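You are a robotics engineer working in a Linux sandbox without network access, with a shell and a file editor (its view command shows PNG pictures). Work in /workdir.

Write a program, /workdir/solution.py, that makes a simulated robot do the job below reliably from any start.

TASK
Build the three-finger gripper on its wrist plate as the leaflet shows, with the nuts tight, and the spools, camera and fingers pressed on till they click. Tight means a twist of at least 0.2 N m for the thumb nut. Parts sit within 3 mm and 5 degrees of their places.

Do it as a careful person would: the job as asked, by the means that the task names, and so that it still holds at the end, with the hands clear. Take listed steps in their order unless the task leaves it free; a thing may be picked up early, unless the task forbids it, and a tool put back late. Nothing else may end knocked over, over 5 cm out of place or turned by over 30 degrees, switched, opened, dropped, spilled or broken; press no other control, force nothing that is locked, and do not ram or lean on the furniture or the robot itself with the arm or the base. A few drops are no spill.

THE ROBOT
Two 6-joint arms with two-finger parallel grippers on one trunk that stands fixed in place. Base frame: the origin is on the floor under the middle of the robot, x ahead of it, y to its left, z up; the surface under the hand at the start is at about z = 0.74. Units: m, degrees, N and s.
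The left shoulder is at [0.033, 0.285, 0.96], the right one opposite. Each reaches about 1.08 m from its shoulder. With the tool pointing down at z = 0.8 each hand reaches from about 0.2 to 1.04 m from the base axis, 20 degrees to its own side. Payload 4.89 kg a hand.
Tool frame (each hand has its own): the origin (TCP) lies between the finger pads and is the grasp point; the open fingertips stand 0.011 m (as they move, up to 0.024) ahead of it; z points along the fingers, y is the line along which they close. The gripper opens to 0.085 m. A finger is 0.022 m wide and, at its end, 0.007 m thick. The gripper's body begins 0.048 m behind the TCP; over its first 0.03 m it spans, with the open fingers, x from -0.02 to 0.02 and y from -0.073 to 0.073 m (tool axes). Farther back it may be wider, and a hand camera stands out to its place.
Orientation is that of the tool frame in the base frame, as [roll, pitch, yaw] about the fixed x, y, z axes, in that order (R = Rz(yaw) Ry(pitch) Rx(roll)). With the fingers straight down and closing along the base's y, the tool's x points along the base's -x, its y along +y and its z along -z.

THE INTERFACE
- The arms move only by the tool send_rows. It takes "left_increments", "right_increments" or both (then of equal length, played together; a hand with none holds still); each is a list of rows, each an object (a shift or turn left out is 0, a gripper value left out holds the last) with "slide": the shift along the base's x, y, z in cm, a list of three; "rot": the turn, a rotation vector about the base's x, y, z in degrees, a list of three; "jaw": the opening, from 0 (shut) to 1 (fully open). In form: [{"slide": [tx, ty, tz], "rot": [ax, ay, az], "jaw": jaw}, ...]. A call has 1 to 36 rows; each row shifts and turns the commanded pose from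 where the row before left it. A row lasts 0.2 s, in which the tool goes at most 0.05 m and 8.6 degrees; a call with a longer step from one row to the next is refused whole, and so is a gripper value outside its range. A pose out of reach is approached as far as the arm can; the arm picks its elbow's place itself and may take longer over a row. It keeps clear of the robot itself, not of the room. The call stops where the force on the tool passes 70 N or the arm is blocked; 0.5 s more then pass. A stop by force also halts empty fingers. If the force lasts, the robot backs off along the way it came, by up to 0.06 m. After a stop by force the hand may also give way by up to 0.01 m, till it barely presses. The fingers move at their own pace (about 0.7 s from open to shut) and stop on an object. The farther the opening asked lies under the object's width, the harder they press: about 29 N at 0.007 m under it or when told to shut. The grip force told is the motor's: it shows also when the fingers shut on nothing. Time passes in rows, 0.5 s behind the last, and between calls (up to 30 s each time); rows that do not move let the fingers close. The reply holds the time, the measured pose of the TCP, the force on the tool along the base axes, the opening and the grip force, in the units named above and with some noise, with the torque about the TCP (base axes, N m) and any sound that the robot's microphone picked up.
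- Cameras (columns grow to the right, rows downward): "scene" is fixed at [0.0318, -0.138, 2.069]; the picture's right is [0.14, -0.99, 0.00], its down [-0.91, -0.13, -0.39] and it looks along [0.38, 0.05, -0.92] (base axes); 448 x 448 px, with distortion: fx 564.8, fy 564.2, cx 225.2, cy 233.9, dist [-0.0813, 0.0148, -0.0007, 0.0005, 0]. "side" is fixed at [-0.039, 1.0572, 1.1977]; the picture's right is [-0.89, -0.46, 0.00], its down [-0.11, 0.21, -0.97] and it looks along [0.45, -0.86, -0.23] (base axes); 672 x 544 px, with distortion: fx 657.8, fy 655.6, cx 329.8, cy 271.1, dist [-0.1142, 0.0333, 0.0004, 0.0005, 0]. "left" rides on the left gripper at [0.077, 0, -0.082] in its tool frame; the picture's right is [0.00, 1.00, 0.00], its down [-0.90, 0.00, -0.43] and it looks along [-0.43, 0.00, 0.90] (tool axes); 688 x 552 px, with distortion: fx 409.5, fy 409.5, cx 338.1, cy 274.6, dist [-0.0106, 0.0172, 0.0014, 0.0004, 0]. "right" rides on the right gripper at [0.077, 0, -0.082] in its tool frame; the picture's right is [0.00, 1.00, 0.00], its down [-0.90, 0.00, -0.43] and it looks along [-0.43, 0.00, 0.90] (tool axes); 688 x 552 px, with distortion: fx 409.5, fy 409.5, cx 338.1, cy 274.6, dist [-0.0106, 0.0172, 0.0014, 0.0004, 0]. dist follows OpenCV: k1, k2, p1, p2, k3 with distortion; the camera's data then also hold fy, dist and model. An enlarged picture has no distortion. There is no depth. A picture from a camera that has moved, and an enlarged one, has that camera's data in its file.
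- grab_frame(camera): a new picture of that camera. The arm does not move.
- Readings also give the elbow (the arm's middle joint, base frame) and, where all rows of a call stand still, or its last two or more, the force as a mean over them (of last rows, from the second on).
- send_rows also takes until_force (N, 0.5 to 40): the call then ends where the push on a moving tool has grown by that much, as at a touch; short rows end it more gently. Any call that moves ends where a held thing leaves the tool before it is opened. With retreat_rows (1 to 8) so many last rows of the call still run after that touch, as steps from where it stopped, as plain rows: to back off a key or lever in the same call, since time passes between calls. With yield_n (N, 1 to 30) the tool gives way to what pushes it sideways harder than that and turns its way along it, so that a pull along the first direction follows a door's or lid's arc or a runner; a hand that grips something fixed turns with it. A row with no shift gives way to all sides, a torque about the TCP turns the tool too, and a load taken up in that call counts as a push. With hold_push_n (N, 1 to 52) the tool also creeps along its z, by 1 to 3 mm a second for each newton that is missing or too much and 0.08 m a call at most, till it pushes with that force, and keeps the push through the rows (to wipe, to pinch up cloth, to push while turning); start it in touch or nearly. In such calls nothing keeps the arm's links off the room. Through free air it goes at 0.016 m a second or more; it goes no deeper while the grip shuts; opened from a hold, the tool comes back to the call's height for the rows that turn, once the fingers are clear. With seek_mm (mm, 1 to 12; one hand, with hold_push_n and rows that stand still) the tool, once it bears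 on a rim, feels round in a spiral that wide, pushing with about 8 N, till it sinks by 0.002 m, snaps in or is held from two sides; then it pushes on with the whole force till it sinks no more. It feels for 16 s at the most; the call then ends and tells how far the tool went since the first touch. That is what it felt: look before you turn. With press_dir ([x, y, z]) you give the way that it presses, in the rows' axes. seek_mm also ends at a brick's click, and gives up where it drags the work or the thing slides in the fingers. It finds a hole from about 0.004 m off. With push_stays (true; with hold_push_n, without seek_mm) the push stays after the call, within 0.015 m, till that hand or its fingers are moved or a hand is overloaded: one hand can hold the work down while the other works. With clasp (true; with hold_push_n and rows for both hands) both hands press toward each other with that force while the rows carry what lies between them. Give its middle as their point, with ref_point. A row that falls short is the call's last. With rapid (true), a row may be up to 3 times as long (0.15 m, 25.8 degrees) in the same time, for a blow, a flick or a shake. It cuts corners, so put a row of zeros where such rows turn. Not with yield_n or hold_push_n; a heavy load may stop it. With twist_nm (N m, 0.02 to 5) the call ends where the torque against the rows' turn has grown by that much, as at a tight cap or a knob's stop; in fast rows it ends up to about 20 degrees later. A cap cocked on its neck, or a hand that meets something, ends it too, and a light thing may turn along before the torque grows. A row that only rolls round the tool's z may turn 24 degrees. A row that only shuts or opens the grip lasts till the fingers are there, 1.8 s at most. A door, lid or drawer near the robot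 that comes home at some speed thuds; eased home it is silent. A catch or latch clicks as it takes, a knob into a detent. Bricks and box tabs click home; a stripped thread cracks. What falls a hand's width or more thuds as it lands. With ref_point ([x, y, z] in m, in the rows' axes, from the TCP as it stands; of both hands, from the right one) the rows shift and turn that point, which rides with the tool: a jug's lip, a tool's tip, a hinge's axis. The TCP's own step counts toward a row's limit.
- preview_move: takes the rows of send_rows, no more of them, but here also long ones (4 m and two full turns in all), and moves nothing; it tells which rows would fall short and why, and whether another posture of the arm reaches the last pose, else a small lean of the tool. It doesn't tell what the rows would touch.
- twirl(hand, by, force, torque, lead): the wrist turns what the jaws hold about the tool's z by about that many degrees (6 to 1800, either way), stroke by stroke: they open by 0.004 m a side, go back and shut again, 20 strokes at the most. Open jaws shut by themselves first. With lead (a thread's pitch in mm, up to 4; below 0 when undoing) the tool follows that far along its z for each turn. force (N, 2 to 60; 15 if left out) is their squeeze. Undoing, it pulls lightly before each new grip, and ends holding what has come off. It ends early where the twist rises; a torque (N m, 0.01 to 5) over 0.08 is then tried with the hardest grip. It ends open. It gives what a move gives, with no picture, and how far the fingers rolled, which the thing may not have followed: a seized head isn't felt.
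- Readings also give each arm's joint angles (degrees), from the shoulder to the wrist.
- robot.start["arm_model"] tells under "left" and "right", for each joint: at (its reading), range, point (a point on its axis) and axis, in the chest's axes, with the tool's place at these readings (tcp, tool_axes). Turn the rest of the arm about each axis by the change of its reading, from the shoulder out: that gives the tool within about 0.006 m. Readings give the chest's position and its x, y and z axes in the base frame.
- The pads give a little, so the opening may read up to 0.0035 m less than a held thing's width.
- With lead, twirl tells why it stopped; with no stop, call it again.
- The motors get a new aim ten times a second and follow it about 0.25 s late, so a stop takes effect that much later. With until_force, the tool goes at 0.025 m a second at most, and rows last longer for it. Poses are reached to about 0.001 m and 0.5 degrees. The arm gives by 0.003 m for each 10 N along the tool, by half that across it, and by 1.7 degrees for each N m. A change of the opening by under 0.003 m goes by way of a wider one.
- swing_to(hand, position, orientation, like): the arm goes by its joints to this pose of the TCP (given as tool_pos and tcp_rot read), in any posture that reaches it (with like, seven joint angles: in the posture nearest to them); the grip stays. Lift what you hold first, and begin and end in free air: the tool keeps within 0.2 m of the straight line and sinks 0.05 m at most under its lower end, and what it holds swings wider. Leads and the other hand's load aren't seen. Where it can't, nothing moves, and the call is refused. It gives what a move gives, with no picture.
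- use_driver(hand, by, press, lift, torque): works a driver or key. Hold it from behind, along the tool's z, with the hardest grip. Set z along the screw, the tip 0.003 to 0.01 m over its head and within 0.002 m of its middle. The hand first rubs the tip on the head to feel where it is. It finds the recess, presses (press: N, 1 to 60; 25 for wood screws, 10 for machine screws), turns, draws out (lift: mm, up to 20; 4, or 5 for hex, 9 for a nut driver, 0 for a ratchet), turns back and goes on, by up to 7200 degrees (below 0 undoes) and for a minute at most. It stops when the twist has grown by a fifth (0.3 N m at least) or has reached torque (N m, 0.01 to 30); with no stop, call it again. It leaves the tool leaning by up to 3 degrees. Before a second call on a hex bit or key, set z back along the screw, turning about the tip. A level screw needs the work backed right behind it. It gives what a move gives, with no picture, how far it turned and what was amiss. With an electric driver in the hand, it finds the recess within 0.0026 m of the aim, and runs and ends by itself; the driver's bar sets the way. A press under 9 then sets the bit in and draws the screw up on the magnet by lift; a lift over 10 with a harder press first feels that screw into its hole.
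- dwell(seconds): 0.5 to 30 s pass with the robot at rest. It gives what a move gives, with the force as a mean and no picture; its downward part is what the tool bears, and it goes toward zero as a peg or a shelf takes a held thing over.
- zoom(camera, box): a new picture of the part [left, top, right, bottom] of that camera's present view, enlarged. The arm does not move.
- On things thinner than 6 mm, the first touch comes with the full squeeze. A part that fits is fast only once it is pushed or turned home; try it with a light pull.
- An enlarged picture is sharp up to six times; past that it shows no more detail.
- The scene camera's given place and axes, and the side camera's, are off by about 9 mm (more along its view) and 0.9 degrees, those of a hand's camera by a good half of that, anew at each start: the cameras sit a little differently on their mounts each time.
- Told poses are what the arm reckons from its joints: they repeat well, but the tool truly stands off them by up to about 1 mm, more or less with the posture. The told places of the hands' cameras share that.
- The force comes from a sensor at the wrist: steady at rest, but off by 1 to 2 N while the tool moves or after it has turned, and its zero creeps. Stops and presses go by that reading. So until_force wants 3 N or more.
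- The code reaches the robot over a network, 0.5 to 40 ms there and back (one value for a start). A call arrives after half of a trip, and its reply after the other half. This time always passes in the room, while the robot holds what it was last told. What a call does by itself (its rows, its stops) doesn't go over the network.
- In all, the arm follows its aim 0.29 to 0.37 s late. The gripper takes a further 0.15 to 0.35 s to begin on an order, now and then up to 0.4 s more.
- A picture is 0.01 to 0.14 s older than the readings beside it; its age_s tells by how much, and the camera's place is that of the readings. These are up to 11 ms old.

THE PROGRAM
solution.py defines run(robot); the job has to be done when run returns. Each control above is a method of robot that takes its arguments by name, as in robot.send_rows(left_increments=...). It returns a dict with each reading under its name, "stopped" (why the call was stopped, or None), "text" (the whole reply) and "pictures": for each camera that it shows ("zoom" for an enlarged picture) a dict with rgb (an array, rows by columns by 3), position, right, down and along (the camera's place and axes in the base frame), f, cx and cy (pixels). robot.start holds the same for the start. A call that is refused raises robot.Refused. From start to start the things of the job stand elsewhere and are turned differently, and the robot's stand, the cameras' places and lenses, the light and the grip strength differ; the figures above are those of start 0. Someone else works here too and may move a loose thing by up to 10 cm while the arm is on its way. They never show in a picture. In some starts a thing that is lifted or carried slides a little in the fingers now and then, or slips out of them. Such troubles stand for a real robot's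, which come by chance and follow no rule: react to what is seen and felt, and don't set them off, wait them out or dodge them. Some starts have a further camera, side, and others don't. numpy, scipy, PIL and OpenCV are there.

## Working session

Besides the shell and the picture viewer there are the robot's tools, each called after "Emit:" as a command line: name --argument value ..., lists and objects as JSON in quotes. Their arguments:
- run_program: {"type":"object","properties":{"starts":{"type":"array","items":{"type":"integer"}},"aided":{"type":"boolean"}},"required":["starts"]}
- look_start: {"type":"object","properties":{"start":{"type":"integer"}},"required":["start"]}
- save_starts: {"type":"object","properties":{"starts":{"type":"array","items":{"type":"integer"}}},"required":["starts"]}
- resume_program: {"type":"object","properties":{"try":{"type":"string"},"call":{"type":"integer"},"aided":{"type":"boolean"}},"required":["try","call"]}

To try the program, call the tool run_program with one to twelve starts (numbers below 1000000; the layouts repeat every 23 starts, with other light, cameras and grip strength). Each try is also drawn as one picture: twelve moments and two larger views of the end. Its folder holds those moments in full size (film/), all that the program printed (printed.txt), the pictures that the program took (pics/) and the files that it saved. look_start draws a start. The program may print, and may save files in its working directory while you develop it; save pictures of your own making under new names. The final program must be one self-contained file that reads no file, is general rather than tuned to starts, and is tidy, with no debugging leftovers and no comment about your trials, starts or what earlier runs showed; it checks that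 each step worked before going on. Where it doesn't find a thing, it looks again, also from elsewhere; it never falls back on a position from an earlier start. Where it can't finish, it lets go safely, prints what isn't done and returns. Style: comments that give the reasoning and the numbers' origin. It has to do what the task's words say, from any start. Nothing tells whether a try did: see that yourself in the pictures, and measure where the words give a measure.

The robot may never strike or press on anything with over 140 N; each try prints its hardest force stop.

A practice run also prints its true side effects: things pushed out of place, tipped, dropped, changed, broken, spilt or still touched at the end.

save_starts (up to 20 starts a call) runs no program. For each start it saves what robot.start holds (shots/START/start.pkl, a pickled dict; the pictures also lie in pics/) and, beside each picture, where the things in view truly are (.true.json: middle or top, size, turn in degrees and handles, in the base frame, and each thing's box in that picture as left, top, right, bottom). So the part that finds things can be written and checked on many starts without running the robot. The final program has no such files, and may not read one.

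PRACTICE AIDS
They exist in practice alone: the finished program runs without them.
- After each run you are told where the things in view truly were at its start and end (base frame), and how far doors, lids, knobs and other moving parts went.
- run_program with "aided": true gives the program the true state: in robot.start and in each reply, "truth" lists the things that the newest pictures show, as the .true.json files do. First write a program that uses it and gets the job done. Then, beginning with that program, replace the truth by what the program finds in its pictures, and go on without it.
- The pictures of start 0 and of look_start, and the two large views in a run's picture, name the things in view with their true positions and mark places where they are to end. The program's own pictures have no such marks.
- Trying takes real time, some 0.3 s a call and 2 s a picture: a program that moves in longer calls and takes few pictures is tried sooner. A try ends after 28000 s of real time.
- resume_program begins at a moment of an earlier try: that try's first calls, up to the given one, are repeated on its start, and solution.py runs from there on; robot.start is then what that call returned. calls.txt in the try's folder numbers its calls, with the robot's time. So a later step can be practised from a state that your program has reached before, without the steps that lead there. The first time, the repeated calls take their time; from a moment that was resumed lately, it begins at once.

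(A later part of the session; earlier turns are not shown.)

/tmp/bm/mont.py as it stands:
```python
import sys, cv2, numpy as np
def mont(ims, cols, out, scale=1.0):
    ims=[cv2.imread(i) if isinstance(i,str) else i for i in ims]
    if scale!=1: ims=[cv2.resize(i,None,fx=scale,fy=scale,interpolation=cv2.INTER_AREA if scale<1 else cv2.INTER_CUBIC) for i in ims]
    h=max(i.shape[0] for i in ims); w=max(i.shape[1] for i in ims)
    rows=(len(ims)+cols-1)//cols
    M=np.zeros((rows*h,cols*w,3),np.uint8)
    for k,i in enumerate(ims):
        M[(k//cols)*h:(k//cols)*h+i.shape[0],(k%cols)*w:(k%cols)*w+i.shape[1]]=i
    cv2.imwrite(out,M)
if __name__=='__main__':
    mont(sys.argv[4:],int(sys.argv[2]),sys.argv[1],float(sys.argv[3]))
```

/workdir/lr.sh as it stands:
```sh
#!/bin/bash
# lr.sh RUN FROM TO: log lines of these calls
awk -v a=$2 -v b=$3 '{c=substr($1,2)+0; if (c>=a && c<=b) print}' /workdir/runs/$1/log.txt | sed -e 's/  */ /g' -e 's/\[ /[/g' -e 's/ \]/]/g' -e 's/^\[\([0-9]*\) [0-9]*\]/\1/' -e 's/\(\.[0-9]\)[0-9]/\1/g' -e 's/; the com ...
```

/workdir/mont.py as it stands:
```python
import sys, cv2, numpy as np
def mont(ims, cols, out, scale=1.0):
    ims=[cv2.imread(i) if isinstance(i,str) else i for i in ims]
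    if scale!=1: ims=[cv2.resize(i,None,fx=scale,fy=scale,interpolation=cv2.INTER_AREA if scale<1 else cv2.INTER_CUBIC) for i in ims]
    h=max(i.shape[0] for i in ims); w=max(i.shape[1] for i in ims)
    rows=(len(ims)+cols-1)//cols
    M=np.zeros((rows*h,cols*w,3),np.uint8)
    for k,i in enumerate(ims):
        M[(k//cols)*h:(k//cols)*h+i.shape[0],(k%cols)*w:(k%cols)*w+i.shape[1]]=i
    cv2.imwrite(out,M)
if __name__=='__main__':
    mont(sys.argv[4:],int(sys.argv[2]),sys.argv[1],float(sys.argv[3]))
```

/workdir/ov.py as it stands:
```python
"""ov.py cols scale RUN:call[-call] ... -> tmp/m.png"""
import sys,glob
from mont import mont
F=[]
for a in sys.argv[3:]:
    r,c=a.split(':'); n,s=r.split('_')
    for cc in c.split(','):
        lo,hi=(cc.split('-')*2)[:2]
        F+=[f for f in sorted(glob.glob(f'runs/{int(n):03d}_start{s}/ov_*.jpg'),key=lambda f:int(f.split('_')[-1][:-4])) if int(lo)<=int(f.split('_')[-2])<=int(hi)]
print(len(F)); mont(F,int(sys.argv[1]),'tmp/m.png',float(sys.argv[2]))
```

Emit:
run_program --starts '[0,1,3,4,5,6,8,9,10,11,12,13]'

```text
start 0: the program ran to its end; ended at 1298 s after 484 calls; force stops 0; side effects: none; picture: runs/017_start0/film.png
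truly, at the start (base frame, m): servo motor middle [0.441, -0.062, 0.762], turned -147.0 degrees; spacer pillar middle [0.62, 0.176, 0.761], turned -129.0 degrees; servo motor middle [0.606, 0.289, 0.762], turned 31.0 degrees; spacer pillar middle [0.486, 0.049, 0.761], turned 0.0 degrees; servo motor middle [0.626, 0.123, 0.762], turned 121.0 degrees; spacer pillar middle [0.745, 0.101, 0.761], turned 113.0 degrees; palm plate middle [0.672, -0.27, 0.753], turned 168.0 degrees; finger tip middle [0.532, -0.004, 0.752], turned -115.0 degrees; finger tip middle [0.473, 0.091, 0.752], turned -160.0 degrees; finger tip middle [0.793, 0.015, 0.752], turned 161.0 degrees; tendon spool middle [0.65, 0.22, 0.746], turned 162.0 degrees; tendon spool middle [0.775, 0.218, 0.746], turned 18.0 degrees; tendon spool middle [0.716, -0.065, 0.746], turned -38.0 degrees; thumb nut middle [0.554, -0.235, 0.751], turned -89.0 degrees; thumb nut middle [0.683, -0.159, 0.751], turned 47.0 degrees; thumb nut middle [0.55, -0.135, 0.751], turned -48.0 degrees
truly, at the end (base frame, m): servo motor middle [0.607, -0.019, 0.78], turned -90.0 degrees; spacer pillar middle [0.579, -0.106, 0.789], turned -129.0 degrees; servo motor middle [0.607, -0.05, 0.78], turned -90.0 degrees; spacer pillar middle [0.66, -0.05, 0.789], turned 30.0 degrees; servo motor middle [0.607, -0.081, 0.78], turned -90.0 degrees; spacer pillar middle [0.58, 0.006, 0.789], turned 79.0 degrees; palm plate middle [0.619, -0.05, 0.823], turned -90.0 degrees; finger tip middle [0.532, -0.004, 0.752], turned -115.0 degrees; finger tip middle [0.473, 0.091, 0.752], turned -160.0 degrees; finger tip middle [0.793, 0.015, 0.752], turned 161.0 degrees; tendon spool middle [0.616, -0.019, 0.8], turned 177.0 degrees;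 tendon spool middle [0.616, -0.081, 0.8], turned -40.0 degrees; tendon spool middle [0.616, -0.05, 0.8], turned -8.0 degrees; thumb nut middle [0.66, -0.05, 0.834], turned 2.0 degrees; thumb nut middle [0.579, 0.006, 0.834], turned 108.0 degrees; thumb nut middle [0.579, -0.106, 0.834], turned -78.0 degrees
spool: it is not where it was seen
spool: it is not where it was seen
pillar: dropped on purpose
pillar: it slipped out of the fingers
pillar: dropped on purpose
palm plate: it slipped out of the fingers
camera: dropped on purpose
finger: dropped on purpose
finger: the fingers cannot get at it
finger: the fingers cannot get at it
finger: the fingers cannot get at it
Not fitted: finger, finger tip, finger tip, finger tip

start 1: the program ran to its end; ended at 1482 s after 511 calls; force stops 0; side effects: hand palm is still touched; picture: runs/017_start1/film.png
truly, at the start (base frame, m): servo motor middle [0.549, -0.071, 0.762], turned 105.0 degrees; spacer pillar middle [0.443, -0.273, 0.761], turned 63.0 degrees; servo motor middle [0.58, 0.056, 0.762], turned 34.0 degrees; spacer pillar middle [0.378, -0.22, 0.761], turned 173.0 degrees; servo motor middle [0.344, -0.041, 0.762], turned -80.0 degrees; spacer pillar middle [0.33, 0.07, 0.761], turned 38.0 degrees; palm plate middle [0.544, -0.406, 0.753], turned -116.0 degrees; finger tip middle [0.489, -0.047, 0.752], turned -179.0 degrees; finger tip middle [0.389, -0.179, 0.752], turned -106.0 degrees; finger tip middle [0.402, -0.109, 0.752], turned -150.0 degrees; tendon spool middle [0.604, -0.026, 0.746], turned 38.0 degrees; tendon spool middle [0.656, 0.149, 0.746], turned -5.0 degrees; tendon spool middle [0.484, 0.112, 0.746], turned 134.0 degrees; thumb nut middle [0.605, -0.525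, 0.751], turned 96.0 degrees; thumb nut middle [0.288, -0.387, 0.751], turned 9.0 degrees; thumb nut middle [0.472, -0.649, 0.751], turned -159.0 degrees
truly, at the end (base frame, m): servo motor middle [0.507, -0.169, 0.78], turned -90.0 degrees; spacer pillar middle [0.479, -0.256, 0.789], turned -15.0 degrees; servo motor middle [0.507, -0.23, 0.78], turned -90.0 degrees; spacer pillar middle [0.479, -0.144, 0.789], turned -51.0 degrees; servo motor middle [0.507, -0.199, 0.78], turned -90.0 degrees; spacer pillar middle [0.56, -0.2, 0.789], turned -22.0 degrees; palm plate middle [0.519, -0.2, 0.823], turned -90.0 degrees; finger tip middle [0.489, -0.047, 0.752], turned -179.0 degrees; finger tip middle [0.389, -0.179, 0.752], turned -106.0 degrees; finger tip middle [0.41, -0.033, 0.752], turned -166.0 degrees; tendon spool middle [0.516, -0.23, 0.8], turned 68.0 degrees; tendon spool middle [0.516, -0.169, 0.8], turned 25.0 degrees; tendon spool middle [0.516, -0.199, 0.8], turned 135.0 degrees; thumb nut middle [0.605, -0.525, 0.751], turned 96.0 degrees; thumb nut middle [0.288, -0.387, 0.751], turned 9.0 degrees; thumb nut middle [0.472, -0.649, 0.751], turned -159.0 degrees
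pillar: dropped on purpose
pillar: dropped on purpose
pillar: it does not go into its place
pillar: it slipped out of the fingers
palm plate: dropped on purpose
palm plate: it is nowhere to be seen
time limit

start 3: the program ran to its end; ended at 1366 s after 506 calls; force stops 0; side effects: hand camera is still touched; picture: runs/017_start3/film.png
truly, at the start (base frame, m): servo motor middle [0.418, -0.073, 0.762], turned -12.0 degrees; spacer pillar middle [0.466, 0.029, 0.761], turned -33.0 degrees; servo motor middle [0.653, 0.103, 0.762], turned 48.0 degrees; spacer pillar middle [0.814, 0.218, 0.761], turned -69.0 degrees; servo motor middle [0.498, 0.265, 0.762], turned 31.0 degrees; spacer pillar middle [0.496, -0.122, 0.761], turned 120.0 degrees; palm plate middle [0.648, -0.257, 0.753], turned -63.0 degrees; finger tip middle [0.688, -0.082, 0.752], turned -56.0 degrees; finger tip middle [0.771, 0.184, 0.752], turned 93.0 degrees; finger tip middle [0.669, 0.05, 0.752], turned 8.0 degrees; tendon spool middle [0.43, -0.139, 0.746], turned 24.0 degrees; tendon spool middle [0.472, -0.063, 0.746], turned 146.0 degrees; tendon spool middle [0.552, 0.172, 0.746], turned 175.0 degrees; thumb nut middle [0.498, -0.545, 0.751], turned 85.0 degrees; thumb nut middle [0.491, -0.309, 0.751], turned 67.0 degrees; thumb nut middle [0.662, -0.504, 0.751], turned -86.0 degrees
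truly, at the end (base frame, m): servo motor middle [0.557, -0.1, 0.78], turned -90.0 degrees; spacer pillar middle [0.61, -0.1, 0.789], turned -48.0 degrees; servo motor middle [0.557, -0.069, 0.78], turned -90.0 degrees; spacer pillar middle [0.529, -0.157, 0.789], turned 163.0 degrees; servo motor middle [0.557, -0.131, 0.78], turned -90.0 degrees; spacer pillar middle [0.529, -0.043, 0.789], turned 76.0 degrees; palm plate middle [0.569, -0.1, 0.823], turned -90.0 degrees; finger tip middle [0.688, -0.082, 0.752], turned -56.0 degrees; finger tip middle [0.771, 0.184, 0.752], turned 93.0 degrees; finger tip middle [0.672, 0.047, 0.752], turned 10.0 degrees; tendon spool middle [0.566, -0.131, 0.8], turned -110.0 degrees; tendon spool middle [0.566, -0.1, 0.8], turned 160.0 degrees; tendon spool middle [0.566, -0.069, 0.8], turned -171.0 degrees; thumb nut middle [0.529, -0.044, 0.834], turned 127.0 degrees; thumb nut middle [0.61, -0.1, 0.834], turned 156.0 degrees; thumb nut middle [0.529, -0.156, 0.834], turned -30.0 degrees
servo: dropped on purpose
spool: dropped on purpose
spool: it does not catch this way up
palm plate: dropped on purpose
thumb nut: dropped on purpose
thumb nut: dropped on purpose
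camera: dropped on purpose
camera: it is not where it was seen
camera: it is not where it was seen
camera: it does not go into its place
time limit

start 4: the program ran to its end; ended at 1148 s after 484 calls; force stops 0; side effects: none; picture: runs/017_start4/film.png
truly, at the start (base frame, m): servo motor middle [0.266, -0.224, 0.762], turned -96.0 degrees; spacer pillar middle [0.582, -0.11, 0.761], turned 113.0 degrees; servo motor middle [0.308, -0.036, 0.762], turned -119.0 degrees; spacer pillar middle [0.249, -0.062, 0.761], turned -130.0 degrees; servo motor middle [0.529, -0.046, 0.762], turned 89.0 degrees; spacer pillar middle [0.501, 0.183, 0.761], turned 4.0 degrees; palm plate middle [0.528, -0.28, 0.753], turned 141.0 degrees; finger tip middle [0.456, 0.129, 0.752], turned -180.0 degrees; finger tip middle [0.391, -0.039, 0.752], turned -71.0 degrees; finger tip middle [0.251, -0.008, 0.752], turned -176.0 degrees; tendon spool middle [0.449, 0.257, 0.746], turned 168.0 degrees; tendon spool middle [0.27, 0.248, 0.746], turned -89.0 degrees; tendon spool middle [0.286, 0.191, 0.746], turned 40.0 degrees; thumb nut middle [0.246, -0.28, 0.751], turned 31.0 degrees; thumb nut middle [0.341, -0.449, 0.751], turned 14.0 degrees; thumb nut middle [0.315, -0.147, 0.751], turned -148.0 degrees
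truly, at the end (base frame, m): servo motor middle [0.457, -0.1, 0.78], turned -90.0 degrees; spacer pillar middle [0.429, -0.044, 0.789], turned 98.0 degrees; servo motor middle [0.457, -0.069, 0.78], turned -90.0 degrees; spacer pillar middle [0.429, -0.156, 0.789], turned -175.0 degrees; servo motor middle [0.457, -0.131, 0.78], turned -90.0 degrees; spacer pillar middle [0.51, -0.1, 0.789], turned -26.0 degrees; palm plate middle [0.468, -0.101, 0.823], turned -90.0 degrees; finger tip middle [0.426, -0.101, 0.906], turned 167.0 degrees; finger tip middle [0.485, -0.137, 0.906], turned -12.0 degrees; finger tip middle [0.485, -0.064, 0.906], turned -169.0 degrees; tendon spool middle [0.466, -0.1, 0.8], turned -102.0 degrees; tendon spool middle [0.466, -0.131, 0.8], turned -164.0 degrees; tendon spool middle [0.466, -0.069, 0.8], turned -7.0 degrees; thumb nut middle [0.429, -0.156, 0.834], turned 75.0 degrees; thumb nut middle [0.51, -0.1, 0.834], turned -179.0 degrees; thumb nut middle [0.429, -0.044, 0.834], turned -156.0 degrees
servo: it slipped out of the fingers
spool: dropped on purpose
palm plate: dropped on purpose
thumb nut: dropped on purpose
thumb nut: it slipped out of the fingers
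thumb nut: it slipped out of the fingers
The gripper is built.

start 5: the program ran to its end; ended at 1324 s after 415 calls; force stops 0; side effects: none; picture: runs/017_start5/film.png
truly, at the start (base frame, m): servo motor middle [0.46, -0.168, 0.762], turned 44.0 degrees; spacer pillar middle [0.698, -0.192, 0.761], turned 60.0 degrees; servo motor middle [0.524, 0.073, 0.762], turned -177.0 degrees; spacer pillar middle [0.649, 0.001, 0.761], turned 94.0 degrees; servo motor middle [0.433, -0.074, 0.762], turned 90.0 degrees; spacer pillar middle [0.512, -0.175, 0.761], turned 73.0 degrees; palm plate middle [0.57, -0.465, 0.753], turned 110.0 degrees; finger tip middle [0.486, 0.016, 0.752], turned -60.0 degrees; finger tip middle [0.579, 0.089, 0.752], turned 83.0 degrees; finger tip middle [0.578, -0.089, 0.752], turned -8.0 degrees; tendon spool middle [0.703, -0.123, 0.746], turned -143.0 degrees; tendon spool middle [0.614, -0.184, 0.746], turned 76.0 degrees; tendon spool middle [0.623, 0.081, 0.746], turned -142.0 degrees; thumb nut middle [0.442, -0.56, 0.751], turned -104.0 degrees; thumb nut middle [0.706, -0.413, 0.751], turned 29.0 degrees; thumb nut middle [0.714, -0.654, 0.751], turned -146.0 degrees
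truly, at the end (base frame, m): servo motor middle [0.557, -0.25, 0.78], turned -90.0 degrees; spacer pillar middle [0.529, -0.194, 0.789], turned 81.0 degrees; servo motor middle [0.557, -0.219, 0.78], turned -90.0 degrees; spacer pillar middle [0.61, -0.25, 0.789], turned 64.0 degrees; servo motor middle [0.557, -0.281, 0.78], turned -90.0 degrees; spacer pillar middle [0.529, -0.306, 0.789], turned 133.0 degrees; palm plate middle [0.591, -0.381, 0.767], turned -126.0 degrees; finger tip middle [0.486, 0.016, 0.752], turned -60.0 degrees; finger tip middle [0.579, 0.089, 0.752], turned 83.0 degrees; finger tip middle [0.578, -0.089, 0.752], turned -8.0 degrees; tendon spool middle [0.566, -0.25, 0.8], turned -113.0 degrees; tendon spool middle [0.566, -0.281, 0.8], turned 91.0 degrees; tendon spool middle [0.566, -0.219, 0.8], turned -112.0 degrees; thumb nut middle [0.442, -0.56, 0.751], turned -104.0 degrees; thumb nut middle [0.706, -0.413, 0.751], turned 29.0 degrees; thumb nut middle [0.714, -0.654, 0.751], turned -146.0 degrees
servo: dropped on purpose
pillar: dropped on purpose
palm plate: dropped on purpose
palm plate: it is nowhere to be seen
palm plate: it is nowhere to be seen
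palm plate: it is nowhere to be seen
Not fitted: palm plate, thumb nut, thumb nut, thumb nut, camera, thumb, finger, finger, finger tip, finger tip, finger tip

start 6: the program ran to its end; ended at 1442 s after 534 calls; force stops 0; side effects: none; picture: runs/017_start6/film.png
truly, at the start (base frame, m): servo motor middle [0.52, 0.132, 0.762], turned 179.0 degrees; spacer pillar middle [0.647, 0.225, 0.761], turned -4.0 degrees; servo motor middle [0.533, -0.007, 0.762], turned 127.0 degrees; spacer pillar middle [0.388, 0.233, 0.761], turned 51.0 degrees; servo motor middle [0.603, 0.103, 0.762], turned 65.0 degrees; spacer pillar middle [0.733, 0.142, 0.761], turned -25.0 degrees; palm plate middle [0.708, -0.299, 0.753], turned 44.0 degrees; finger tip middle [0.561, 0.044, 0.752], turned 82.0 degrees; finger tip middle [0.68, 0.122, 0.752], turned 99.0 degrees; finger tip middle [0.671, 0.01, 0.752], turned 88.0 degrees; tendon spool middle [0.776, -0.077, 0.746], turned -15.0 degrees; tendon spool middle [0.687, -0.144, 0.746], turned -77.0 degrees; tendon spool middle [0.712, -0.035, 0.746], turned 103.0 degrees; thumb nut middle [0.557, -0.322, 0.751], turned -141.0 degrees; thumb nut middle [0.588, -0.466, 0.751], turned -92.0 degrees; thumb nut middle [0.769, -0.172, 0.751], turned 97.0 degrees
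truly, at the end (base frame, m): servo motor middle [0.607, -0.068, 0.78], turned -90.0 degrees; spacer pillar middle [0.58, -0.044, 0.789], turned 84.0 degrees; servo motor middle [0.607, -0.131, 0.78], turned -90.0 degrees; spacer pillar middle [0.579, -0.156, 0.789], turned -40.0 degrees; servo motor middle [0.607, -0.1, 0.78], turned -90.0 degrees; spacer pillar middle [0.66, -0.1, 0.789], turned -154.0 degrees; palm plate middle [0.618, -0.1, 0.823], turned -90.0 degrees; finger tip middle [0.561, 0.044, 0.752], turned 82.0 degrees; finger tip middle [0.68, 0.122, 0.752], turned 99.0 degrees; finger tip middle [0.671, 0.01, 0.752], turned 88.0 degrees; tendon spool middle [0.616, -0.1, 0.8], turned 15.0 degrees; tendon spool middle [0.616, -0.131, 0.8], turned -152.0 degrees; tendon spool middle [0.616, -0.068, 0.8], turned 148.0 degrees; thumb nut middle [0.66, -0.1, 0.834], turned -51.0 degrees; thumb nut middle [0.579, -0.044, 0.834], turned -46.0 degrees; thumb nut middle [0.579, -0.156, 0.834], turned 100.0 degrees
pillar: dropped on purpose
pillar: dropped on purpose
palm plate: dropped on purpose
palm plate: it is nowhere to be seen
camera: dropped on purpose
finger: dropped on purpose
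finger: the fingers did not close on it
finger: the fingers did not close on it
finger: dropped on purpose
time limit

start 8: the program ran to its end; ended at 1504 s after 516 calls; force stops 0; side effects: none; picture: runs/017_start8/film.png
truly, at the start (base frame, m): servo motor middle [0.353, -0.134, 0.762], turned 135.0 degrees; spacer pillar middle [0.62, 0.021, 0.761], turned 100.0 degrees; servo motor middle [0.535, 0.144, 0.762], turned -115.0 degrees; spacer pillar middle [0.617, 0.236, 0.761], turned 14.0 degrees; servo motor middle [0.316, 0.076, 0.762], turned 94.0 degrees; spacer pillar middle [0.592, -0.122, 0.761], turned 133.0 degrees; palm plate middle [0.609, -0.253, 0.753], turned -15.0 degrees; finger tip middle [0.427, -0.02, 0.752], turned 39.0 degrees; finger tip middle [0.293, 0.148, 0.752], turned 104.0 degrees; finger tip middle [0.378, 0.095, 0.752], turned 93.0 degrees; tendon spool middle [0.296, 0.253, 0.746], turned -38.0 degrees; tendon spool middle [0.496, 0.059, 0.746], turned -59.0 degrees; tendon spool middle [0.434, 0.142, 0.746], turned 8.0 degrees; thumb nut middle [0.769, -0.338, 0.751], turned 74.0 degrees; thumb nut middle [0.633, -0.411, 0.751], turned 6.0 degrees; thumb nut middle [0.442, -0.471, 0.751], turned -22.0 degrees
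truly, at the end (base frame, m): servo motor middle [0.507, -0.069, 0.78], turned -90.0 degrees; spacer pillar middle [0.56, -0.1, 0.789], turned 100.0 degrees; servo motor middle [0.507, -0.1, 0.78], turned -90.0 degrees; spacer pillar middle [0.479, -0.044, 0.789], turned -32.0 degrees; servo motor middle [0.507, -0.131, 0.78], turned -89.0 degrees; spacer pillar middle [0.479, -0.156, 0.789], turned 7.0 degrees; palm plate middle [0.591, -0.219, 0.767], turned -67.0 degrees; finger tip middle [0.427, -0.02, 0.752], turned 39.0 degrees; finger tip middle [0.293, 0.148, 0.752], turned 104.0 degrees; finger tip middle [0.378, 0.095, 0.752], turned 93.0 degrees; tendon spool middle [0.516, -0.131, 0.8], turned -82.0 degrees; tendon spool middle [0.516, -0.069, 0.8], turned -29.0 degrees; tendon spool middle [0.516, -0.1, 0.8], turned 8.0 degrees; thumb nut middle [0.769, -0.338, 0.751], turned 74.0 degrees; thumb nut middle [0.633, -0.411, 0.751], turned 6.0 degrees; thumb nut middle [0.442, -0.471, 0.751], turned -22.0 degrees
servo: dropped on purpose
pillar: dropped on purpose
pillar: it is nowhere to be seen
pillar: it slipped out of the fingers
pillar: it is nowhere to be seen
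palm plate: dropped on purpose
palm plate: it is nowhere to be seen
time limit

start 9: the program ran to its end; ended at 1453 s after 559 calls; force stops 0; side effects: none; picture: runs/017_start9/film.png
truly, at the start (base frame, m): servo motor middle [0.38, -0.228, 0.762], turned 135.0 degrees; spacer pillar middle [0.389, -0.107, 0.761], turned -160.0 degrees; servo motor middle [0.513, 0.073, 0.762], turned 162.0 degrees; spacer pillar middle [0.637, 0.101, 0.761], turned 27.0 degrees; servo motor middle [0.546, 0.145, 0.762], turned -19.0 degrees; spacer pillar middle [0.344, 0.001, 0.761], turned 79.0 degrees; palm plate middle [0.665, -0.144, 0.753], turned 85.0 degrees; finger tip middle [0.402, -0.032, 0.752], turned 114.0 degrees; finger tip middle [0.721, -0.008, 0.752], turned 12.0 degrees; finger tip middle [0.843, 0.129, 0.752], turned -118.0 degrees; tendon spool middle [0.44, 0.193, 0.746], turned -135.0 degrees; tendon spool middle [0.623, 0.15, 0.746], turned -146.0 degrees; tendon spool middle [0.489, 0.24, 0.746], turned 179.0 degrees; thumb nut middle [0.502, -0.223, 0.751], turned -102.0 degrees; thumb nut middle [0.715, -0.337, 0.751], turned -120.0 degrees; thumb nut middle [0.505, -0.47, 0.751], turned -40.0 degrees
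truly, at the end (base frame, m): servo motor middle [0.557, -0.131, 0.78], turned -90.0 degrees; spacer pillar middle [0.61, -0.1, 0.789], turned -147.0 degrees; servo motor middle [0.557, -0.069, 0.78], turned -90.0 degrees; spacer pillar middle [0.529, -0.044, 0.789], turned -3.0 degrees; servo motor middle [0.557, -0.1, 0.78], turned -90.0 degrees; spacer pillar middle [0.529, -0.156, 0.789], turned 68.0 degrees; palm plate middle [0.569, -0.1, 0.823], turned -90.0 degrees; finger tip middle [0.402, -0.032, 0.752], turned 114.0 degrees; finger tip middle [0.721, -0.008, 0.752], turned 12.0 degrees; finger tip middle [0.843, 0.129, 0.752], turned -118.0 degrees; tendon spool middle [0.566, -0.1, 0.8], turned -168.0 degrees; tendon spool middle [0.566, -0.069, 0.8], turned 139.0 degrees; tendon spool middle [0.566, -0.131, 0.8], turned 129.0 degrees; thumb nut middle [0.529, -0.156, 0.834], turned 78.0 degrees; thumb nut middle [0.61, -0.1, 0.834], turned -30.0 degrees; thumb nut middle [0.529, -0.044, 0.834], turned -90.0 degrees
servo: dropped on purpose
servo: it slipped out of the fingers
spool: dropped on purpose
spool: dropped on purpose
pillar: dropped on purpose
palm plate: dropped on purpose
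thumb nut: dropped on purpose
thumb nut: dropped on purpose
camera: dropped on purpose
camera: it slipped out of the fingers
finger: dropped on purpose
finger: dropped on purpose
time limit

start 10: the program ran to its end; ended at 1501 s after 513 calls; force stops 0; side effects: none; picture: runs/017_start10/film.png
truly, at the start (base frame, m): servo motor middle [0.768, 0.024, 0.762], turned 69.0 degrees; spacer pillar middle [0.49, -0.235, 0.761], turned 164.0 degrees; servo motor middle [0.498, 0.021, 0.762], turned 135.0 degrees; spacer pillar middle [0.662, -0.191, 0.761], turned 164.0 degrees; servo motor middle [0.395, 0.095, 0.762], turned 159.0 degrees; spacer pillar middle [0.45, -0.013, 0.761], turned 156.0 degrees; palm plate middle [0.716, -0.462, 0.753], turned -19.0 degrees; finger tip middle [0.543, -0.264, 0.752], turned -117.0 degrees; finger tip middle [0.748, -0.168, 0.752], turned 47.0 degrees; finger tip middle [0.721, -0.022, 0.752], turned 148.0 degrees; tendon spool middle [0.486, -0.16, 0.746], turned 34.0 degrees; tendon spool middle [0.532, -0.065, 0.746], turned -133.0 degrees; tendon spool middle [0.72, -0.33, 0.746], turned 169.0 degrees; thumb nut middle [0.441, -0.593, 0.751], turned -148.0 degrees; thumb nut middle [0.564, -0.532, 0.751], turned 162.0 degrees; thumb nut middle [0.692, -0.646, 0.751], turned 85.0 degrees
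truly, at the end (base frame, m): servo motor middle [0.607, -0.25, 0.78], turned -90.0 degrees; spacer pillar middle [0.579, -0.194, 0.789], turned 63.0 degrees; servo motor middle [0.607, -0.281, 0.78], turned -90.0 degrees; spacer pillar middle [0.579, -0.306, 0.789], turned 176.0 degrees; servo motor middle [0.607, -0.219, 0.78], turned -90.0 degrees; spacer pillar middle [0.66, -0.25, 0.789], turned -68.0 degrees; palm plate middle [0.633, -0.27, 0.842], turned -82.0 degrees; finger tip middle [0.543, -0.264, 0.752], turned -117.0 degrees; finger tip middle [0.748, -0.168, 0.752], turned 47.0 degrees; finger tip middle [0.721, -0.022, 0.752], turned 148.0 degrees; tendon spool middle [0.616, -0.25, 0.8], turned 65.0 degrees; tendon spool middle [0.616, -0.281, 0.8], turned -108.0 degrees; tendon spool middle [0.616, -0.219, 0.8], turned -130.0 degrees; thumb nut middle [0.441, -0.593, 0.751], turned -148.0 degrees; thumb nut middle [0.564, -0.532, 0.751], turned 162.0 degrees; thumb nut middle [0.692, -0.646, 0.751], turned 85.0 degrees
spool: the fingers did not close on it
pillar: dropped on purpose
pillar: dropped on purpose
palm plate: dropped on purpose
palm plate: it is nowhere to be seen
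time limit

start 11: the program ran to its end; ended at 1322 s after 525 calls; force stops 0; side effects: none; picture: runs/017_start11/film.png
truly, at the start (base frame, m): servo motor middle [0.475, 0.044, 0.762], turned 74.0 degrees; spacer pillar middle [0.529, 0.062, 0.761], turned -4.0 degrees; servo motor middle [0.255, -0.181, 0.762], turned -115.0 degrees; spacer pillar middle [0.367, 0.048, 0.761], turned 58.0 degrees; servo motor middle [0.58, 0.127, 0.762], turned 40.0 degrees; spacer pillar middle [0.605, -0.007, 0.761], turned 116.0 degrees; palm plate middle [0.53, -0.455, 0.753], turned 6.0 degrees; finger tip middle [0.489, 0.121, 0.752], turned 68.0 degrees; finger tip middle [0.317, -0.189, 0.752], turned 12.0 degrees; finger tip middle [0.346, 0.175, 0.752], turned 69.0 degrees; tendon spool middle [0.663, 0.17, 0.746], turned 136.0 degrees; tendon spool middle [0.367, -0.126, 0.746], turned 42.0 degrees; tendon spool middle [0.378, -0.059, 0.746], turned 100.0 degrees; thumb nut middle [0.408, -0.482, 0.751], turned -75.0 degrees; thumb nut middle [0.276, -0.329, 0.751], turned -52.0 degrees; thumb nut middle [0.558, -0.137, 0.751], turned 117.0 degrees
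truly, at the end (base frame, m): servo motor middle [0.457, -0.181, 0.78], turned -90.0 degrees; spacer pillar middle [0.43, -0.206, 0.789], turned 11.0 degrees; servo motor middle [0.457, -0.119, 0.78], turned -90.0 degrees; spacer pillar middle [0.511, -0.15, 0.789], turned 25.0 degrees; servo motor middle [0.457, -0.15, 0.78], turned -90.0 degrees; spacer pillar middle [0.429, -0.094, 0.789], turned 38.0 degrees; palm plate middle [0.468, -0.15, 0.823], turned -90.0 degrees; finger tip middle [0.426, -0.15, 0.906], turned 38.0 degrees; finger tip middle [0.485, -0.114, 0.906], turned 8.0 degrees; finger tip middle [0.485, -0.186, 0.906], turned 39.0 degrees; tendon spool middle [0.466, -0.15, 0.8], turned -179.0 degrees; tendon spool middle [0.466, -0.119, 0.8], turned 69.0 degrees; tendon spool middle [0.466, -0.181, 0.8], turned 145.0 degrees; thumb nut middle [0.429, -0.206, 0.834], turned 165.0 degrees; thumb nut middle [0.429, -0.094, 0.834], turned -48.0 degrees; thumb nut middle [0.51, -0.15, 0.834], turned -63.0 degrees
servo: dropped on purpose
servo: it slipped out of the fingers
spool: dropped on purpose
palm plate: dropped on purpose
thumb nut: dropped on purpose
thumb nut: the fingers did not get down beside it
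thumb nut: the fingers cannot get at it
camera: dropped on purpose
The gripper is built.

start 12: the program ran to its end; ended at 1388 s after 516 calls; force stops 2, the hardest at 83 N; side effects: none; picture: runs/017_start12/film.png
truly, at the start (base frame, m): servo motor middle [0.517, -0.267, 0.762], turned -37.0 degrees; spacer pillar middle [0.653, 0.188, 0.761], turned 154.0 degrees; servo motor middle [0.804, 0.123, 0.762], turned -68.0 degrees; spacer pillar middle [0.649, -0.221, 0.761], turned 96.0 degrees; servo motor middle [0.556, 0.072, 0.762], turned -173.0 degrees; spacer pillar middle [0.794, 0.031, 0.761], turned -85.0 degrees; palm plate middle [0.789, -0.184, 0.753], turned 57.0 degrees; finger tip middle [0.946, 0.123, 0.752], turned 102.0 degrees; finger tip middle [0.693, 0.22, 0.752], turned -79.0 degrees; finger tip middle [0.862, -0.026, 0.752], turned -151.0 degrees; tendon spool middle [0.65, 0.066, 0.746], turned 68.0 degrees; tendon spool middle [0.998, 0.231, 0.746], turned -4.0 degrees; tendon spool middle [0.811, -0.03, 0.746], turned 39.0 degrees; thumb nut middle [0.665, -0.271, 0.751], turned 114.0 degrees; thumb nut middle [0.505, -0.152, 0.751], turned 30.0 degrees; thumb nut middle [0.647, -0.168, 0.751], turned 5.0 degrees
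truly, at the end (base frame, m): servo motor middle [0.707, -0.081, 0.78], turned -90.0 degrees; spacer pillar middle [0.679, 0.006, 0.789], turned -7.0 degrees; servo motor middle [0.707, -0.019, 0.78], turned -90.0 degrees; spacer pillar middle [0.679, -0.106, 0.789], turned 141.0 degrees; servo motor middle [0.707, -0.05, 0.78], turned -90.0 degrees; spacer pillar middle [0.76, -0.05, 0.789], turned -34.0 degrees; palm plate middle [0.719, -0.049, 0.823], turned -90.0 degrees; finger tip middle [0.946, 0.123, 0.752], turned 102.0 degrees; finger tip middle [0.693, 0.22, 0.752], turned -79.0 degrees; finger tip middle [0.862, -0.026, 0.752], turned -151.0 degrees; tendon spool middle [0.716, -0.019, 0.8], turned 68.0 degrees; tendon spool middle [0.716, -0.081, 0.8], turned -35.0 degrees; tendon spool middle [0.716, -0.05, 0.8], turned 69.0 degrees; thumb nut middle [0.679, 0.006, 0.834], turned -180.0 degrees; thumb nut middle [0.76, -0.05, 0.834], turned 105.0 degrees; thumb nut middle [0.679, -0.106, 0.834], turned 95.0 degrees
servo: dropped on purpose
pillar: dropped on purpose
palm plate: dropped on purpose
thumb nut: dropped on purpose
thumb nut: stopped in row 10 (right hand): the force on the tool passed its limit at 83 N (the readings are from after the stop); the commanded pose is now the measured one
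thumb nut: stopped in row 6 (right hand): the force on the tool passed its limit at 78 N (the readings are from after the stop); the commanded pose is now the measured one
thumb nut: the fingers did not get down beside it
thumb nut: dropped on purpose
time limit

start 13: the program ran to its end; ended at 1181 s after 436 calls; force stops 0; side effects: hand camera is still touched; picture: runs/017_start13/film.png
truly, at the start (base frame, m): servo motor middle [0.448, 0.001, 0.762], turned 146.0 degrees; spacer pillar middle [0.534, 0.111, 0.761], turned 10.0 degrees; servo motor middle [0.56, -0.026, 0.762], turned 119.0 degrees; spacer pillar middle [0.583, 0.038, 0.761], turned 89.0 degrees; servo motor middle [0.364, 0.147, 0.762], turned 137.0 degrees; spacer pillar middle [0.58, -0.105, 0.761], turned 87.0 degrees; palm plate middle [0.584, -0.306, 0.753], turned 156.0 degrees; finger tip middle [0.332, -0.165, 0.752], turned 54.0 degrees; finger tip middle [0.369, -0.016, 0.752], turned -62.0 degrees; finger tip middle [0.317, -0.1, 0.752], turned -153.0 degrees; tendon spool middle [0.292, -0.001, 0.746], turned -26.0 degrees; tendon spool middle [0.397, -0.085, 0.746], turned -122.0 degrees; tendon spool middle [0.425, 0.091, 0.746], turned -68.0 degrees; thumb nut middle [0.465, -0.449, 0.751], turned -87.0 degrees; thumb nut middle [0.29, -0.453, 0.751], turned 166.0 degrees; thumb nut middle [0.439, -0.193, 0.751], turned 71.0 degrees
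truly, at the end (base frame, m): servo motor middle [0.507, -0.15, 0.78], turned -90.0 degrees; spacer pillar middle [0.479, -0.093, 0.789], turned -80.0 degrees; servo motor middle [0.507, -0.119, 0.78], turned -90.0 degrees; spacer pillar middle [0.56, -0.15, 0.789], turned 74.0 degrees; servo motor middle [0.507, -0.181, 0.78], turned -90.0 degrees; spacer pillar middle [0.479, -0.206, 0.789], turned 86.0 degrees; palm plate middle [0.519, -0.15, 0.823], turned -90.0 degrees; finger tip middle [0.332, -0.165, 0.752], turned 54.0 degrees; finger tip middle [0.369, -0.016, 0.752], turned -62.0 degrees; finger tip middle [0.317, -0.1, 0.752], turned -153.0 degrees; tendon spool middle [0.516, -0.119, 0.8], turned -11.0 degrees; tendon spool middle [0.516, -0.15, 0.8], turned -107.0 degrees; tendon spool middle [0.516, -0.181, 0.8], turned -132.0 degrees; thumb nut middle [0.56, -0.15, 0.834], turned 3.0 degrees; thumb nut middle [0.479, -0.206, 0.834], turned -160.0 degrees; thumb nut middle [0.479, -0.094, 0.834], turned 132.0 degrees
servo: dropped on purpose
servo: dropped on purpose
spool: dropped on purpose
thumb nut: the fingers did not get down beside it
thumb nut: dropped on purpose
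camera: dropped on purpose
camera: it is not where it was seen
camera: it does not go into its place
camera: it does not go into its place
camera: there is no room to put it down
camera: there is no room to put it down
camera: there is no room to put it down
camera: there is no room to put it down
camera: there is no room to put it down
camera: there is no room to put it down
camera: there is no room to put it down
camera: there is no room to put it down
camera: there is no room to put it down
camera: there is no room to put it down
camera: there is no room to put it down
camera: there is no room to put it down
camera: there is no room to put it down
camera: there is no room to put it down
camera: there is no room to put it down
withdrawing: there is no room to put it down
withdrawing: there is no room to put it down
withdrawing: there is no room to put it down
Not fitted: camera, thumb, finger, finger, finger tip, finger tip, finger tip
```

```bash
cd /workdir; cat > dg2.py <<'EOF'
"""Per-drop cost; prints the long ones."""
import sys,re
tot=0
for r in sys.argv[2:]:
    import glob
    S=sorted(int(f.split('_')[-1][:-4]) for f in glob.glob(f'runs/{r}/state_*.pkl'))+[9999]
    L=[re.sub(r' +',' ',l.strip()).replace('[ ','[').replace(' ]',']') for l in open(f'runs/{r}/log.txt') if l.startswith('[')]
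    for a,b in zip(S,S[1:]):
        seg=[(int(l.split()[0][1:]),re.sub(r'(\d\d)\.\d*',r'\1',l.split('] ',1)[-1])) for l in L if a<=int(l.split()[0][1:])<b]
        n=sum('SETBACK dropped' in t or 'SETBACK it slipped' in t for _,t in seg); tot+=n
        if seg and seg[-1][0]-a>int(sys.argv[1]):
            row=[]
            for c,t in seg:
                if t.startswith('DROP'): row.append(f'{c}:'+t.split(' [')[0])
                elif t.startswith('examined'):
                    m=re.match(r'examined (.*?) \[.*?\] (\S+) (\[.*?\]) (\S+)',t); row.append(f'{c}:{m[2]} {m[3]} L{m[4]}' if float(m[2])>0.5 else '.')
                elif 'SETBACK' in t and 'purpose' not in t: row.append(f'{c}:'+t[8:].split(' [')[0][-16:])
                elif ' merit ' in t and 'SHIFT' in t: row.append('S')
            print(r[9:],a,b,' '.join(row)[:330])
print(tot,'drops')
EOF
python3 dg2.py 62 017_start{0,1,3,4,5,6,8,9,10,11,12,13}
```

```text
0 109 193 115:DROP pillar 136:1.87 [764 12 749] L90 S S 155:t of the fingers 169:1.77 [533 231 749] L90 S
0 343 416 S 360:DROP camera 380:1.48 [728 -177 748] L180 S S
1 104 178 110:DROP pillar . . 142:1.73 [354 -244 749] L90 S S
1 178 390 184:DROP pillar . . 216:0.93 [468 -160 789] L24 . . . . . 308:o into its place 309:t of the fingers 322:1.79 [436 -117 749] L90 328:0.89 [473 -166 789] L21 . 342:1.89 [476 -159 789] L0.22 S S S
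1 402 9999 408:DROP palm plate . . . 482:where to be seen 501:1.39 [584 -321 766] L11
3 124 203 130:DROP spool 150:1.95 [476 -147 746] L0.00 161:atch this way up S S
3 395 9999 401:DROP camera . 427:1.21 [572 -31 822] L175 S S 441:here it was seen 453:1.33 [475 103 748] L180 S S 467:here it was seen 490:o into its place
4 225 299 231:DROP thumb nut 244:1.55 [437 -390 752] L90 S 251:t of the fingers 264:1.44 [436 -365 751] L180 S S
5 209 9999 215:DROP palm plate . . . 282:where to be seen . . . 348:where to be seen . . . 414:where to be seen
6 210 305 217:DROP palm plate . . 279:where to be seen 292:1.16 [700 -144 791] L40
6 461 9999 468: not close on it 480:1.42 [676 -313 750] L79 S 499: not close on it 511:1.42 [711 -344 750] L79 S 529:DROP finger
8 160 432 166:DROP pillar 180:0.95 [610 -223 749] L90 . . . . . . . 265:where to be seen 278:1.33 [611 -222 757] L90 S 284:t of the fingers 297:0.92 [608 -223 754] L111 . . . . . . . . 388:where to be seen . 407:1.11 [607 -221 757] L72 S
8 432 9999 438:DROP palm plate . . 503:where to be seen 515:1.43 [591 -219 766] L11
9 56 137 S 73:DROP servo 93:1.84 [600 -205 750] L90 S 100:t of the fingers 113:1.93 [635 -282 760] L90 S
10 188 336 194:DROP pillar 214:1.73 [548 -173 749] L90 S S . . . . . . . 324:1.92 [661 -191 761] L0.00
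10 359 9999 365:DROP palm plate . . . . . . . 463:where to be seen . . .
11 32 127 38:DROP servo 58:1.88 [346 -200 750] L90 S S S 90:t of the fingers 103:1.98 [592 -322 750] L90 S
11 345 417 345:cannot get at it . . . 381:1.70 [485 -329 752] L90 S S
12 151 244 157:DROP pillar 178:1.67 [800 97 749] L90 184:1.65 [815 22 749] L90 S S S S
12 323 455 329:DROP thumb nut . . . 398:1.29 [782 -569 751] L180 S 399:the measured one S 400:the measured one S 406:t down beside it 418:1.30 [783 -569 751] L180 S S
13 286 351 S 303:DROP thumb nut 316:1.42 [371 -460 752] L178 S S
13 351 9999 357:DROP camera 370:1.05 [443 -127 748] L166 S S 384:here it was seen 407:o into its place 436:o into its place 436:m to put it down 436:m to put it down 436:m to put it down 436:m to put it down 436:m to put it down 436:m to put it down 436:m to put it down 436:m to put it down 436:m to put it down 436:m to put it down 436:m to
66 drops
```

```bash
cd /workdir && export W=140; echo =0; ./lr.sh 017_start0 440 484 | grep -v "in hand\|host"; echo =6; ./lr.sh 017_start6 405 470 | grep -v "in hand\|host\|touch\|snap\|hover";  echo =12; ./lr.sh 017_start12 398 406; python3 ov.py 6 0.4 17_5:217-221 17_10:367-373 17_0:465-470 17_6:463,480 17_12:398 17_13:370,384,386 17_1:216 17_3:441
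```

```text
=0
447 examined finger [602.3 -162.4 751.] 1.3 [607.3 -164.7 748.9] 90.1
447 finger right [486.8 -172.7 744.] merit width 18 yaw -2.0 tilt 0.0 
449 at hover: off [-0.4 0.1 0.] open 11 
456  ['heard: snap']
456 touch [-0.0 0. 0.5] [-0.0 -0.2 0.0]
459 seen [0.3 0.1 0.2] [0.0 -0.3 0.3] 0.9
459 SETBACK the fingers cannot get at it [637.5 -14.2 943.7]
471 examined finger [604.0 -163.1 751.] 1.3 [607.0 -164.6 748.9] 90.1
471 SETBACK the fingers cannot get at it [636.6 -237.6 890.6]
483 examined finger [603.9 -162.9 751.] 1.3 [607.1 -164.8 748.9] 90.1
483 SETBACK the fingers cannot get at it [635.8 -236.7 891.7]
483 FAILED finger the finger could not be fitted
483 END failed {16}
=6
406 seen [-0.5 0.3 1.1] [0.0 0.3 0.0] 0.8
406 finger right [486.6 -280.2 744.] merit width 18 yaw -0.2 tilt 0.0 
412  ['heard: thud']
412 DROP finger [584.0 -166.6 935.1] 5 13
412 SETBACK dropped on purpose [584.0 -166.6 935.1]
425 examined finger [605.4 -227.9 751.] 1.4 [611.1 -224.5 748.9] 90.1
425 finger right [569.1 -242.8 749.0] merit width 14.4 yaw 28.3 tilt 19.8 SHIFT
427 stray support 0.8
431 put down at [600.7 -325.1 749.0] lean 90.1 tilt 19.8
435 down [-0.2 0.5 -0.5] [0.1 0.0 -0.3]
437 finger right [600.7 -325.1 749.0] merit width 14.4 yaw -41.5 tilt 30.1 SHIFT
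439 stray support 0.8
443 put down at [677.1 -348.4 740.] lean 0.0 tilt 60.3
447 down [-0.5 -0.1 -0.4] [0.0 -0.5 0.0]
449 finger right [487.4 -221.6 744.] merit width 18 yaw -2.4 tilt 0.0 
461 seen [0.4 0.1 -0.2] [-0.0 -0.4 -0.1] 0.9
461 finger right [677.1 -348.4 740.] merit width 18 yaw 90.0 tilt 0.0 
468 SETBACK the fingers did not close on it [676.5 -344.7 867.9]
=12
398 examined thumb nut [781.2 -569.1 751.] 1.2 [782.9 -569.0 751.] 180.0
398 thumb nut right [782.9 -569.0 762.] merit width 25.5 yaw 39.7 tilt 50.0 SHIFT
399  ['stopped in row 10 (right hand): the force on the tool passed its limit at 83 N (the readings are from after the stop)
399 SETBACK stopped in row 10 (right hand): the force on the tool passed its limit at 83 N (the readings are from after the stop)
399 thumb nut right [782.9 -569.0 762.] merit width 25.5 yaw 69.7 tilt 50.0 SHIFT
400  ['stopped in row 6 (right hand): the force on the tool passed its limit at 78 N (the readings are from after the stop)
400 SETBACK stopped in row 6 (right hand): the force on the tool passed its limit at 78 N (the readings are from after the stop)
400 thumb nut right [782.9 -569.0 762.] merit width 25.5 yaw -20.2 tilt 40.0 SHIFT
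402 stray support 0.7
402 at hover: off [0.1 -0.0 0.] open 11.0 UNSEEN
406 SETBACK the fingers did not get down beside it [771.2 -565.1 818.4]
19
```

View /workdir/tmp/m.png

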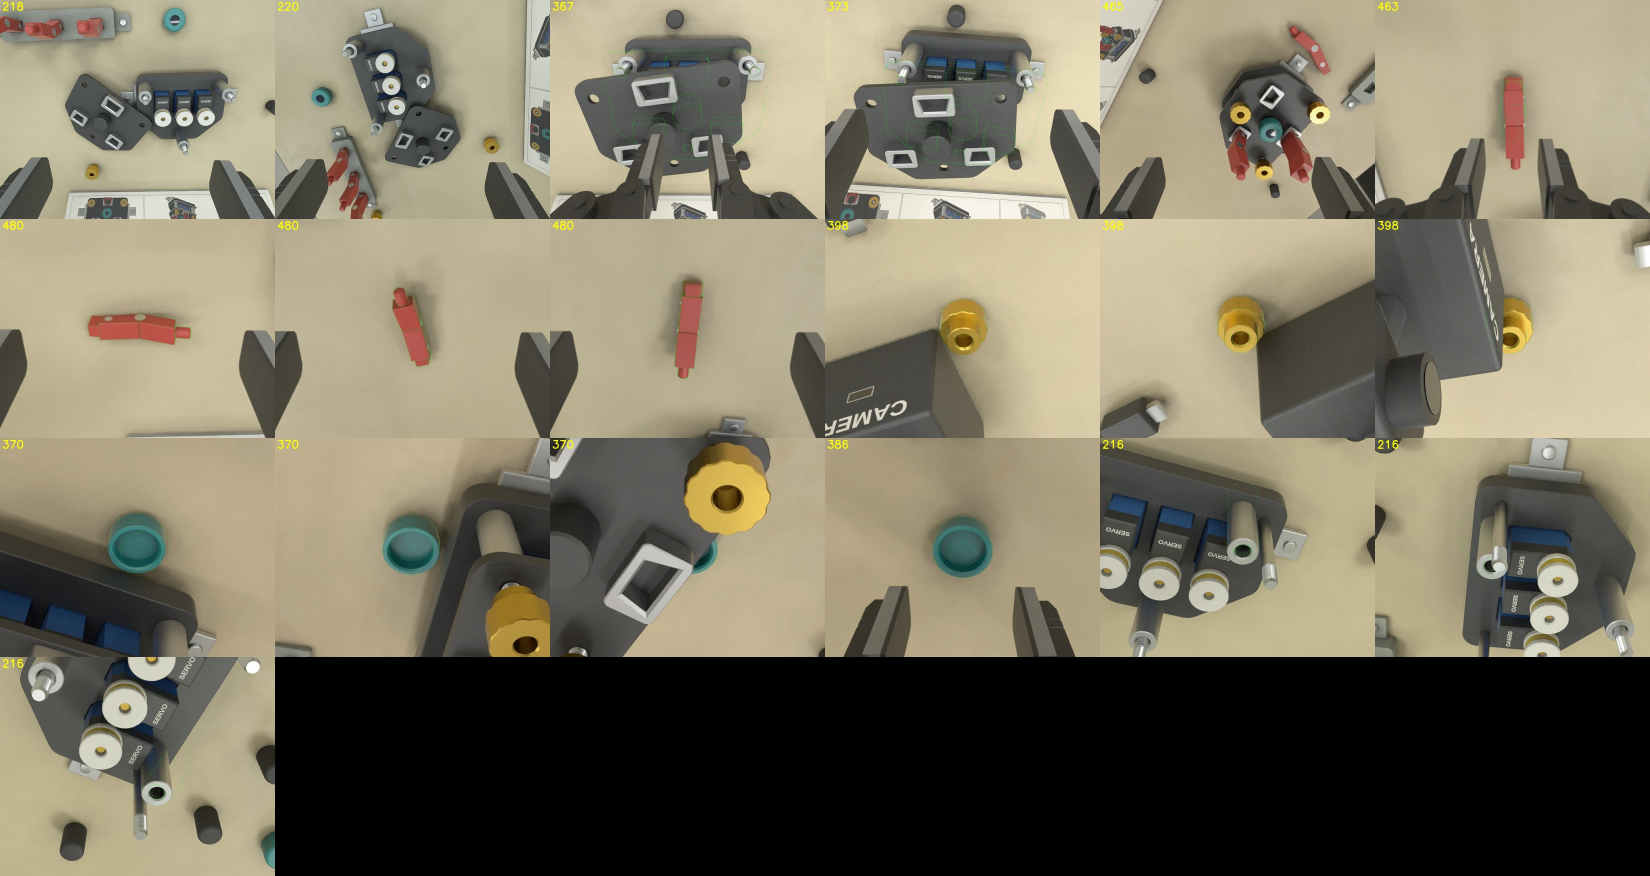

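```bash
cd /workdir && export W=150 OMP_NUM_THREADS=1; ./lr.sh 017_start13 370 386; ./lr.sh 017_start3 453 467; for s in 5 8 1; do grep -m2 "examined palm" runs/017_start$s/log.txt; done; for s in 0 4 6 9 11; do grep -A12 "\(finger\|thumb\) \(left\|right\).*SHIFT" runs/017_start$s/log.txt | grep "SHIFT\|put down\|SETBACK" | sed -e 's/\[[^]]*\]//g' -e 's/  */ /g' -e 's/yaw.*//' | tr '\n' '|' | cut -c1-600; done; python3 ov.py 6 0.4 17_13:371-383 17_3:428-440,454-466
```

```text
370 examined camera [444.7 -127.2 751.] 1.0 [443.6 -127.0 748.2] 166.3
370 camera right [442.9 -125.2 756.0] merit width 31 yaw 7.5 tilt 35.7 SHIFT
372 stray support 0.5
372 at hover: off [-0.9 -0.1 0.] open 11 UNSEEN
376 put down at [442.9 65.9 755.3] lean 90.0 tilt 60.0
378 in hand [-0.8 -0.3 0.4 -0.1 -0.2 0.] [-0.6 -0.4 1.5 -0.1 4.0 0.] [0.4 0.4] SLID
380 down [-0.0 0.0 1.2] [-0.2 -0.0 0.1]
382 camera right [442.9 65.9 755.3] merit width 31 yaw 45.3 tilt 30.0 SHIFT
384 stray support 0.1
384 SETBACK it is not where it was seen [427.6 50.8 818.8]
384 camera right [412.5 40.6 740.] merit width 31 yaw 45.0 tilt 0.0 
386 at hover: off [-0.1 -0.0 0.] open 11 
453 examined camera [475.7 103.2 751.] 1.3 [475.8 103.3 748.] 180.0
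453 camera right [475.8 103.3 756.] merit width 31 yaw 44.3 tilt 50.0 SHIFT
455 stray support 0.9
455 at hover: off [0.6 0.9 0.] open 11 UNSEEN
459 put down at [479.2 108.7 755.3] lean 90.0 tilt 40.2
461 in hand [-0.4 0.4 0.7 -0. 2.9 0.] [-0.8 0.5 1.0 -0.0 6.7 0.] [0.8 0.8] SLID
463 down [0.3 0.1 -0.3] [-0.2 -0.2 -0.1]
465 camera right [479.2 108.7 755.3] merit width 31 yaw 14.8 tilt 50.0 SHIFT
467 stray support 0.1
467 SETBACK it is not where it was seen [503.3 116.1 816.7]
467 camera right [515.1 114.4 740.] merit width 31 yaw 45.0 tilt 0.0 
[228 1273]   examined palm plate [ 584.04 -380.82  751.  ] 0.16 [ 584.3  -385.01  752.85] 0.00
[258 1555]   examined palm plate [ 665.85 -821.23  751.  ] 0.14 [ 674.01 -834.4   752.85] 0.00
[451 2630]   examined palm plate [ 583.31 -219.55  751.  ] 0.21 [ 594.11 -224.97  752.85] 0.00
[489 2949]   examined palm plate [ 636.68 -662.62  751.  ] 0.14 [ 635.18 -679.87  752.85] 0.00
[428 2512]   examined palm plate [ 576.52 -322.18  751.  ] 0.23 [ 579.49 -315.37  752.85] 0.00
[470 2845]   examined palm plate [ 630.64 -773.84  751.  ] 0.24 [ 630.65 -784.35  801.66] 38.62
 finger right merit width 14.40 | put down at lean 90.13 tilt 19.86| finger right merit width 14.40 | put down at lean 0.00 tilt 60.30| finger right merit width 18 | put down at lean 0.00 tilt 50.30| SETBACK the fingers did not close on it | finger right merit width 18 | put down at lean 0.00 tilt 50.08| SETBACK dropped on purpose |
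 finger right merit width 18 | put down at lean 0.00 tilt 39.96|
6
```

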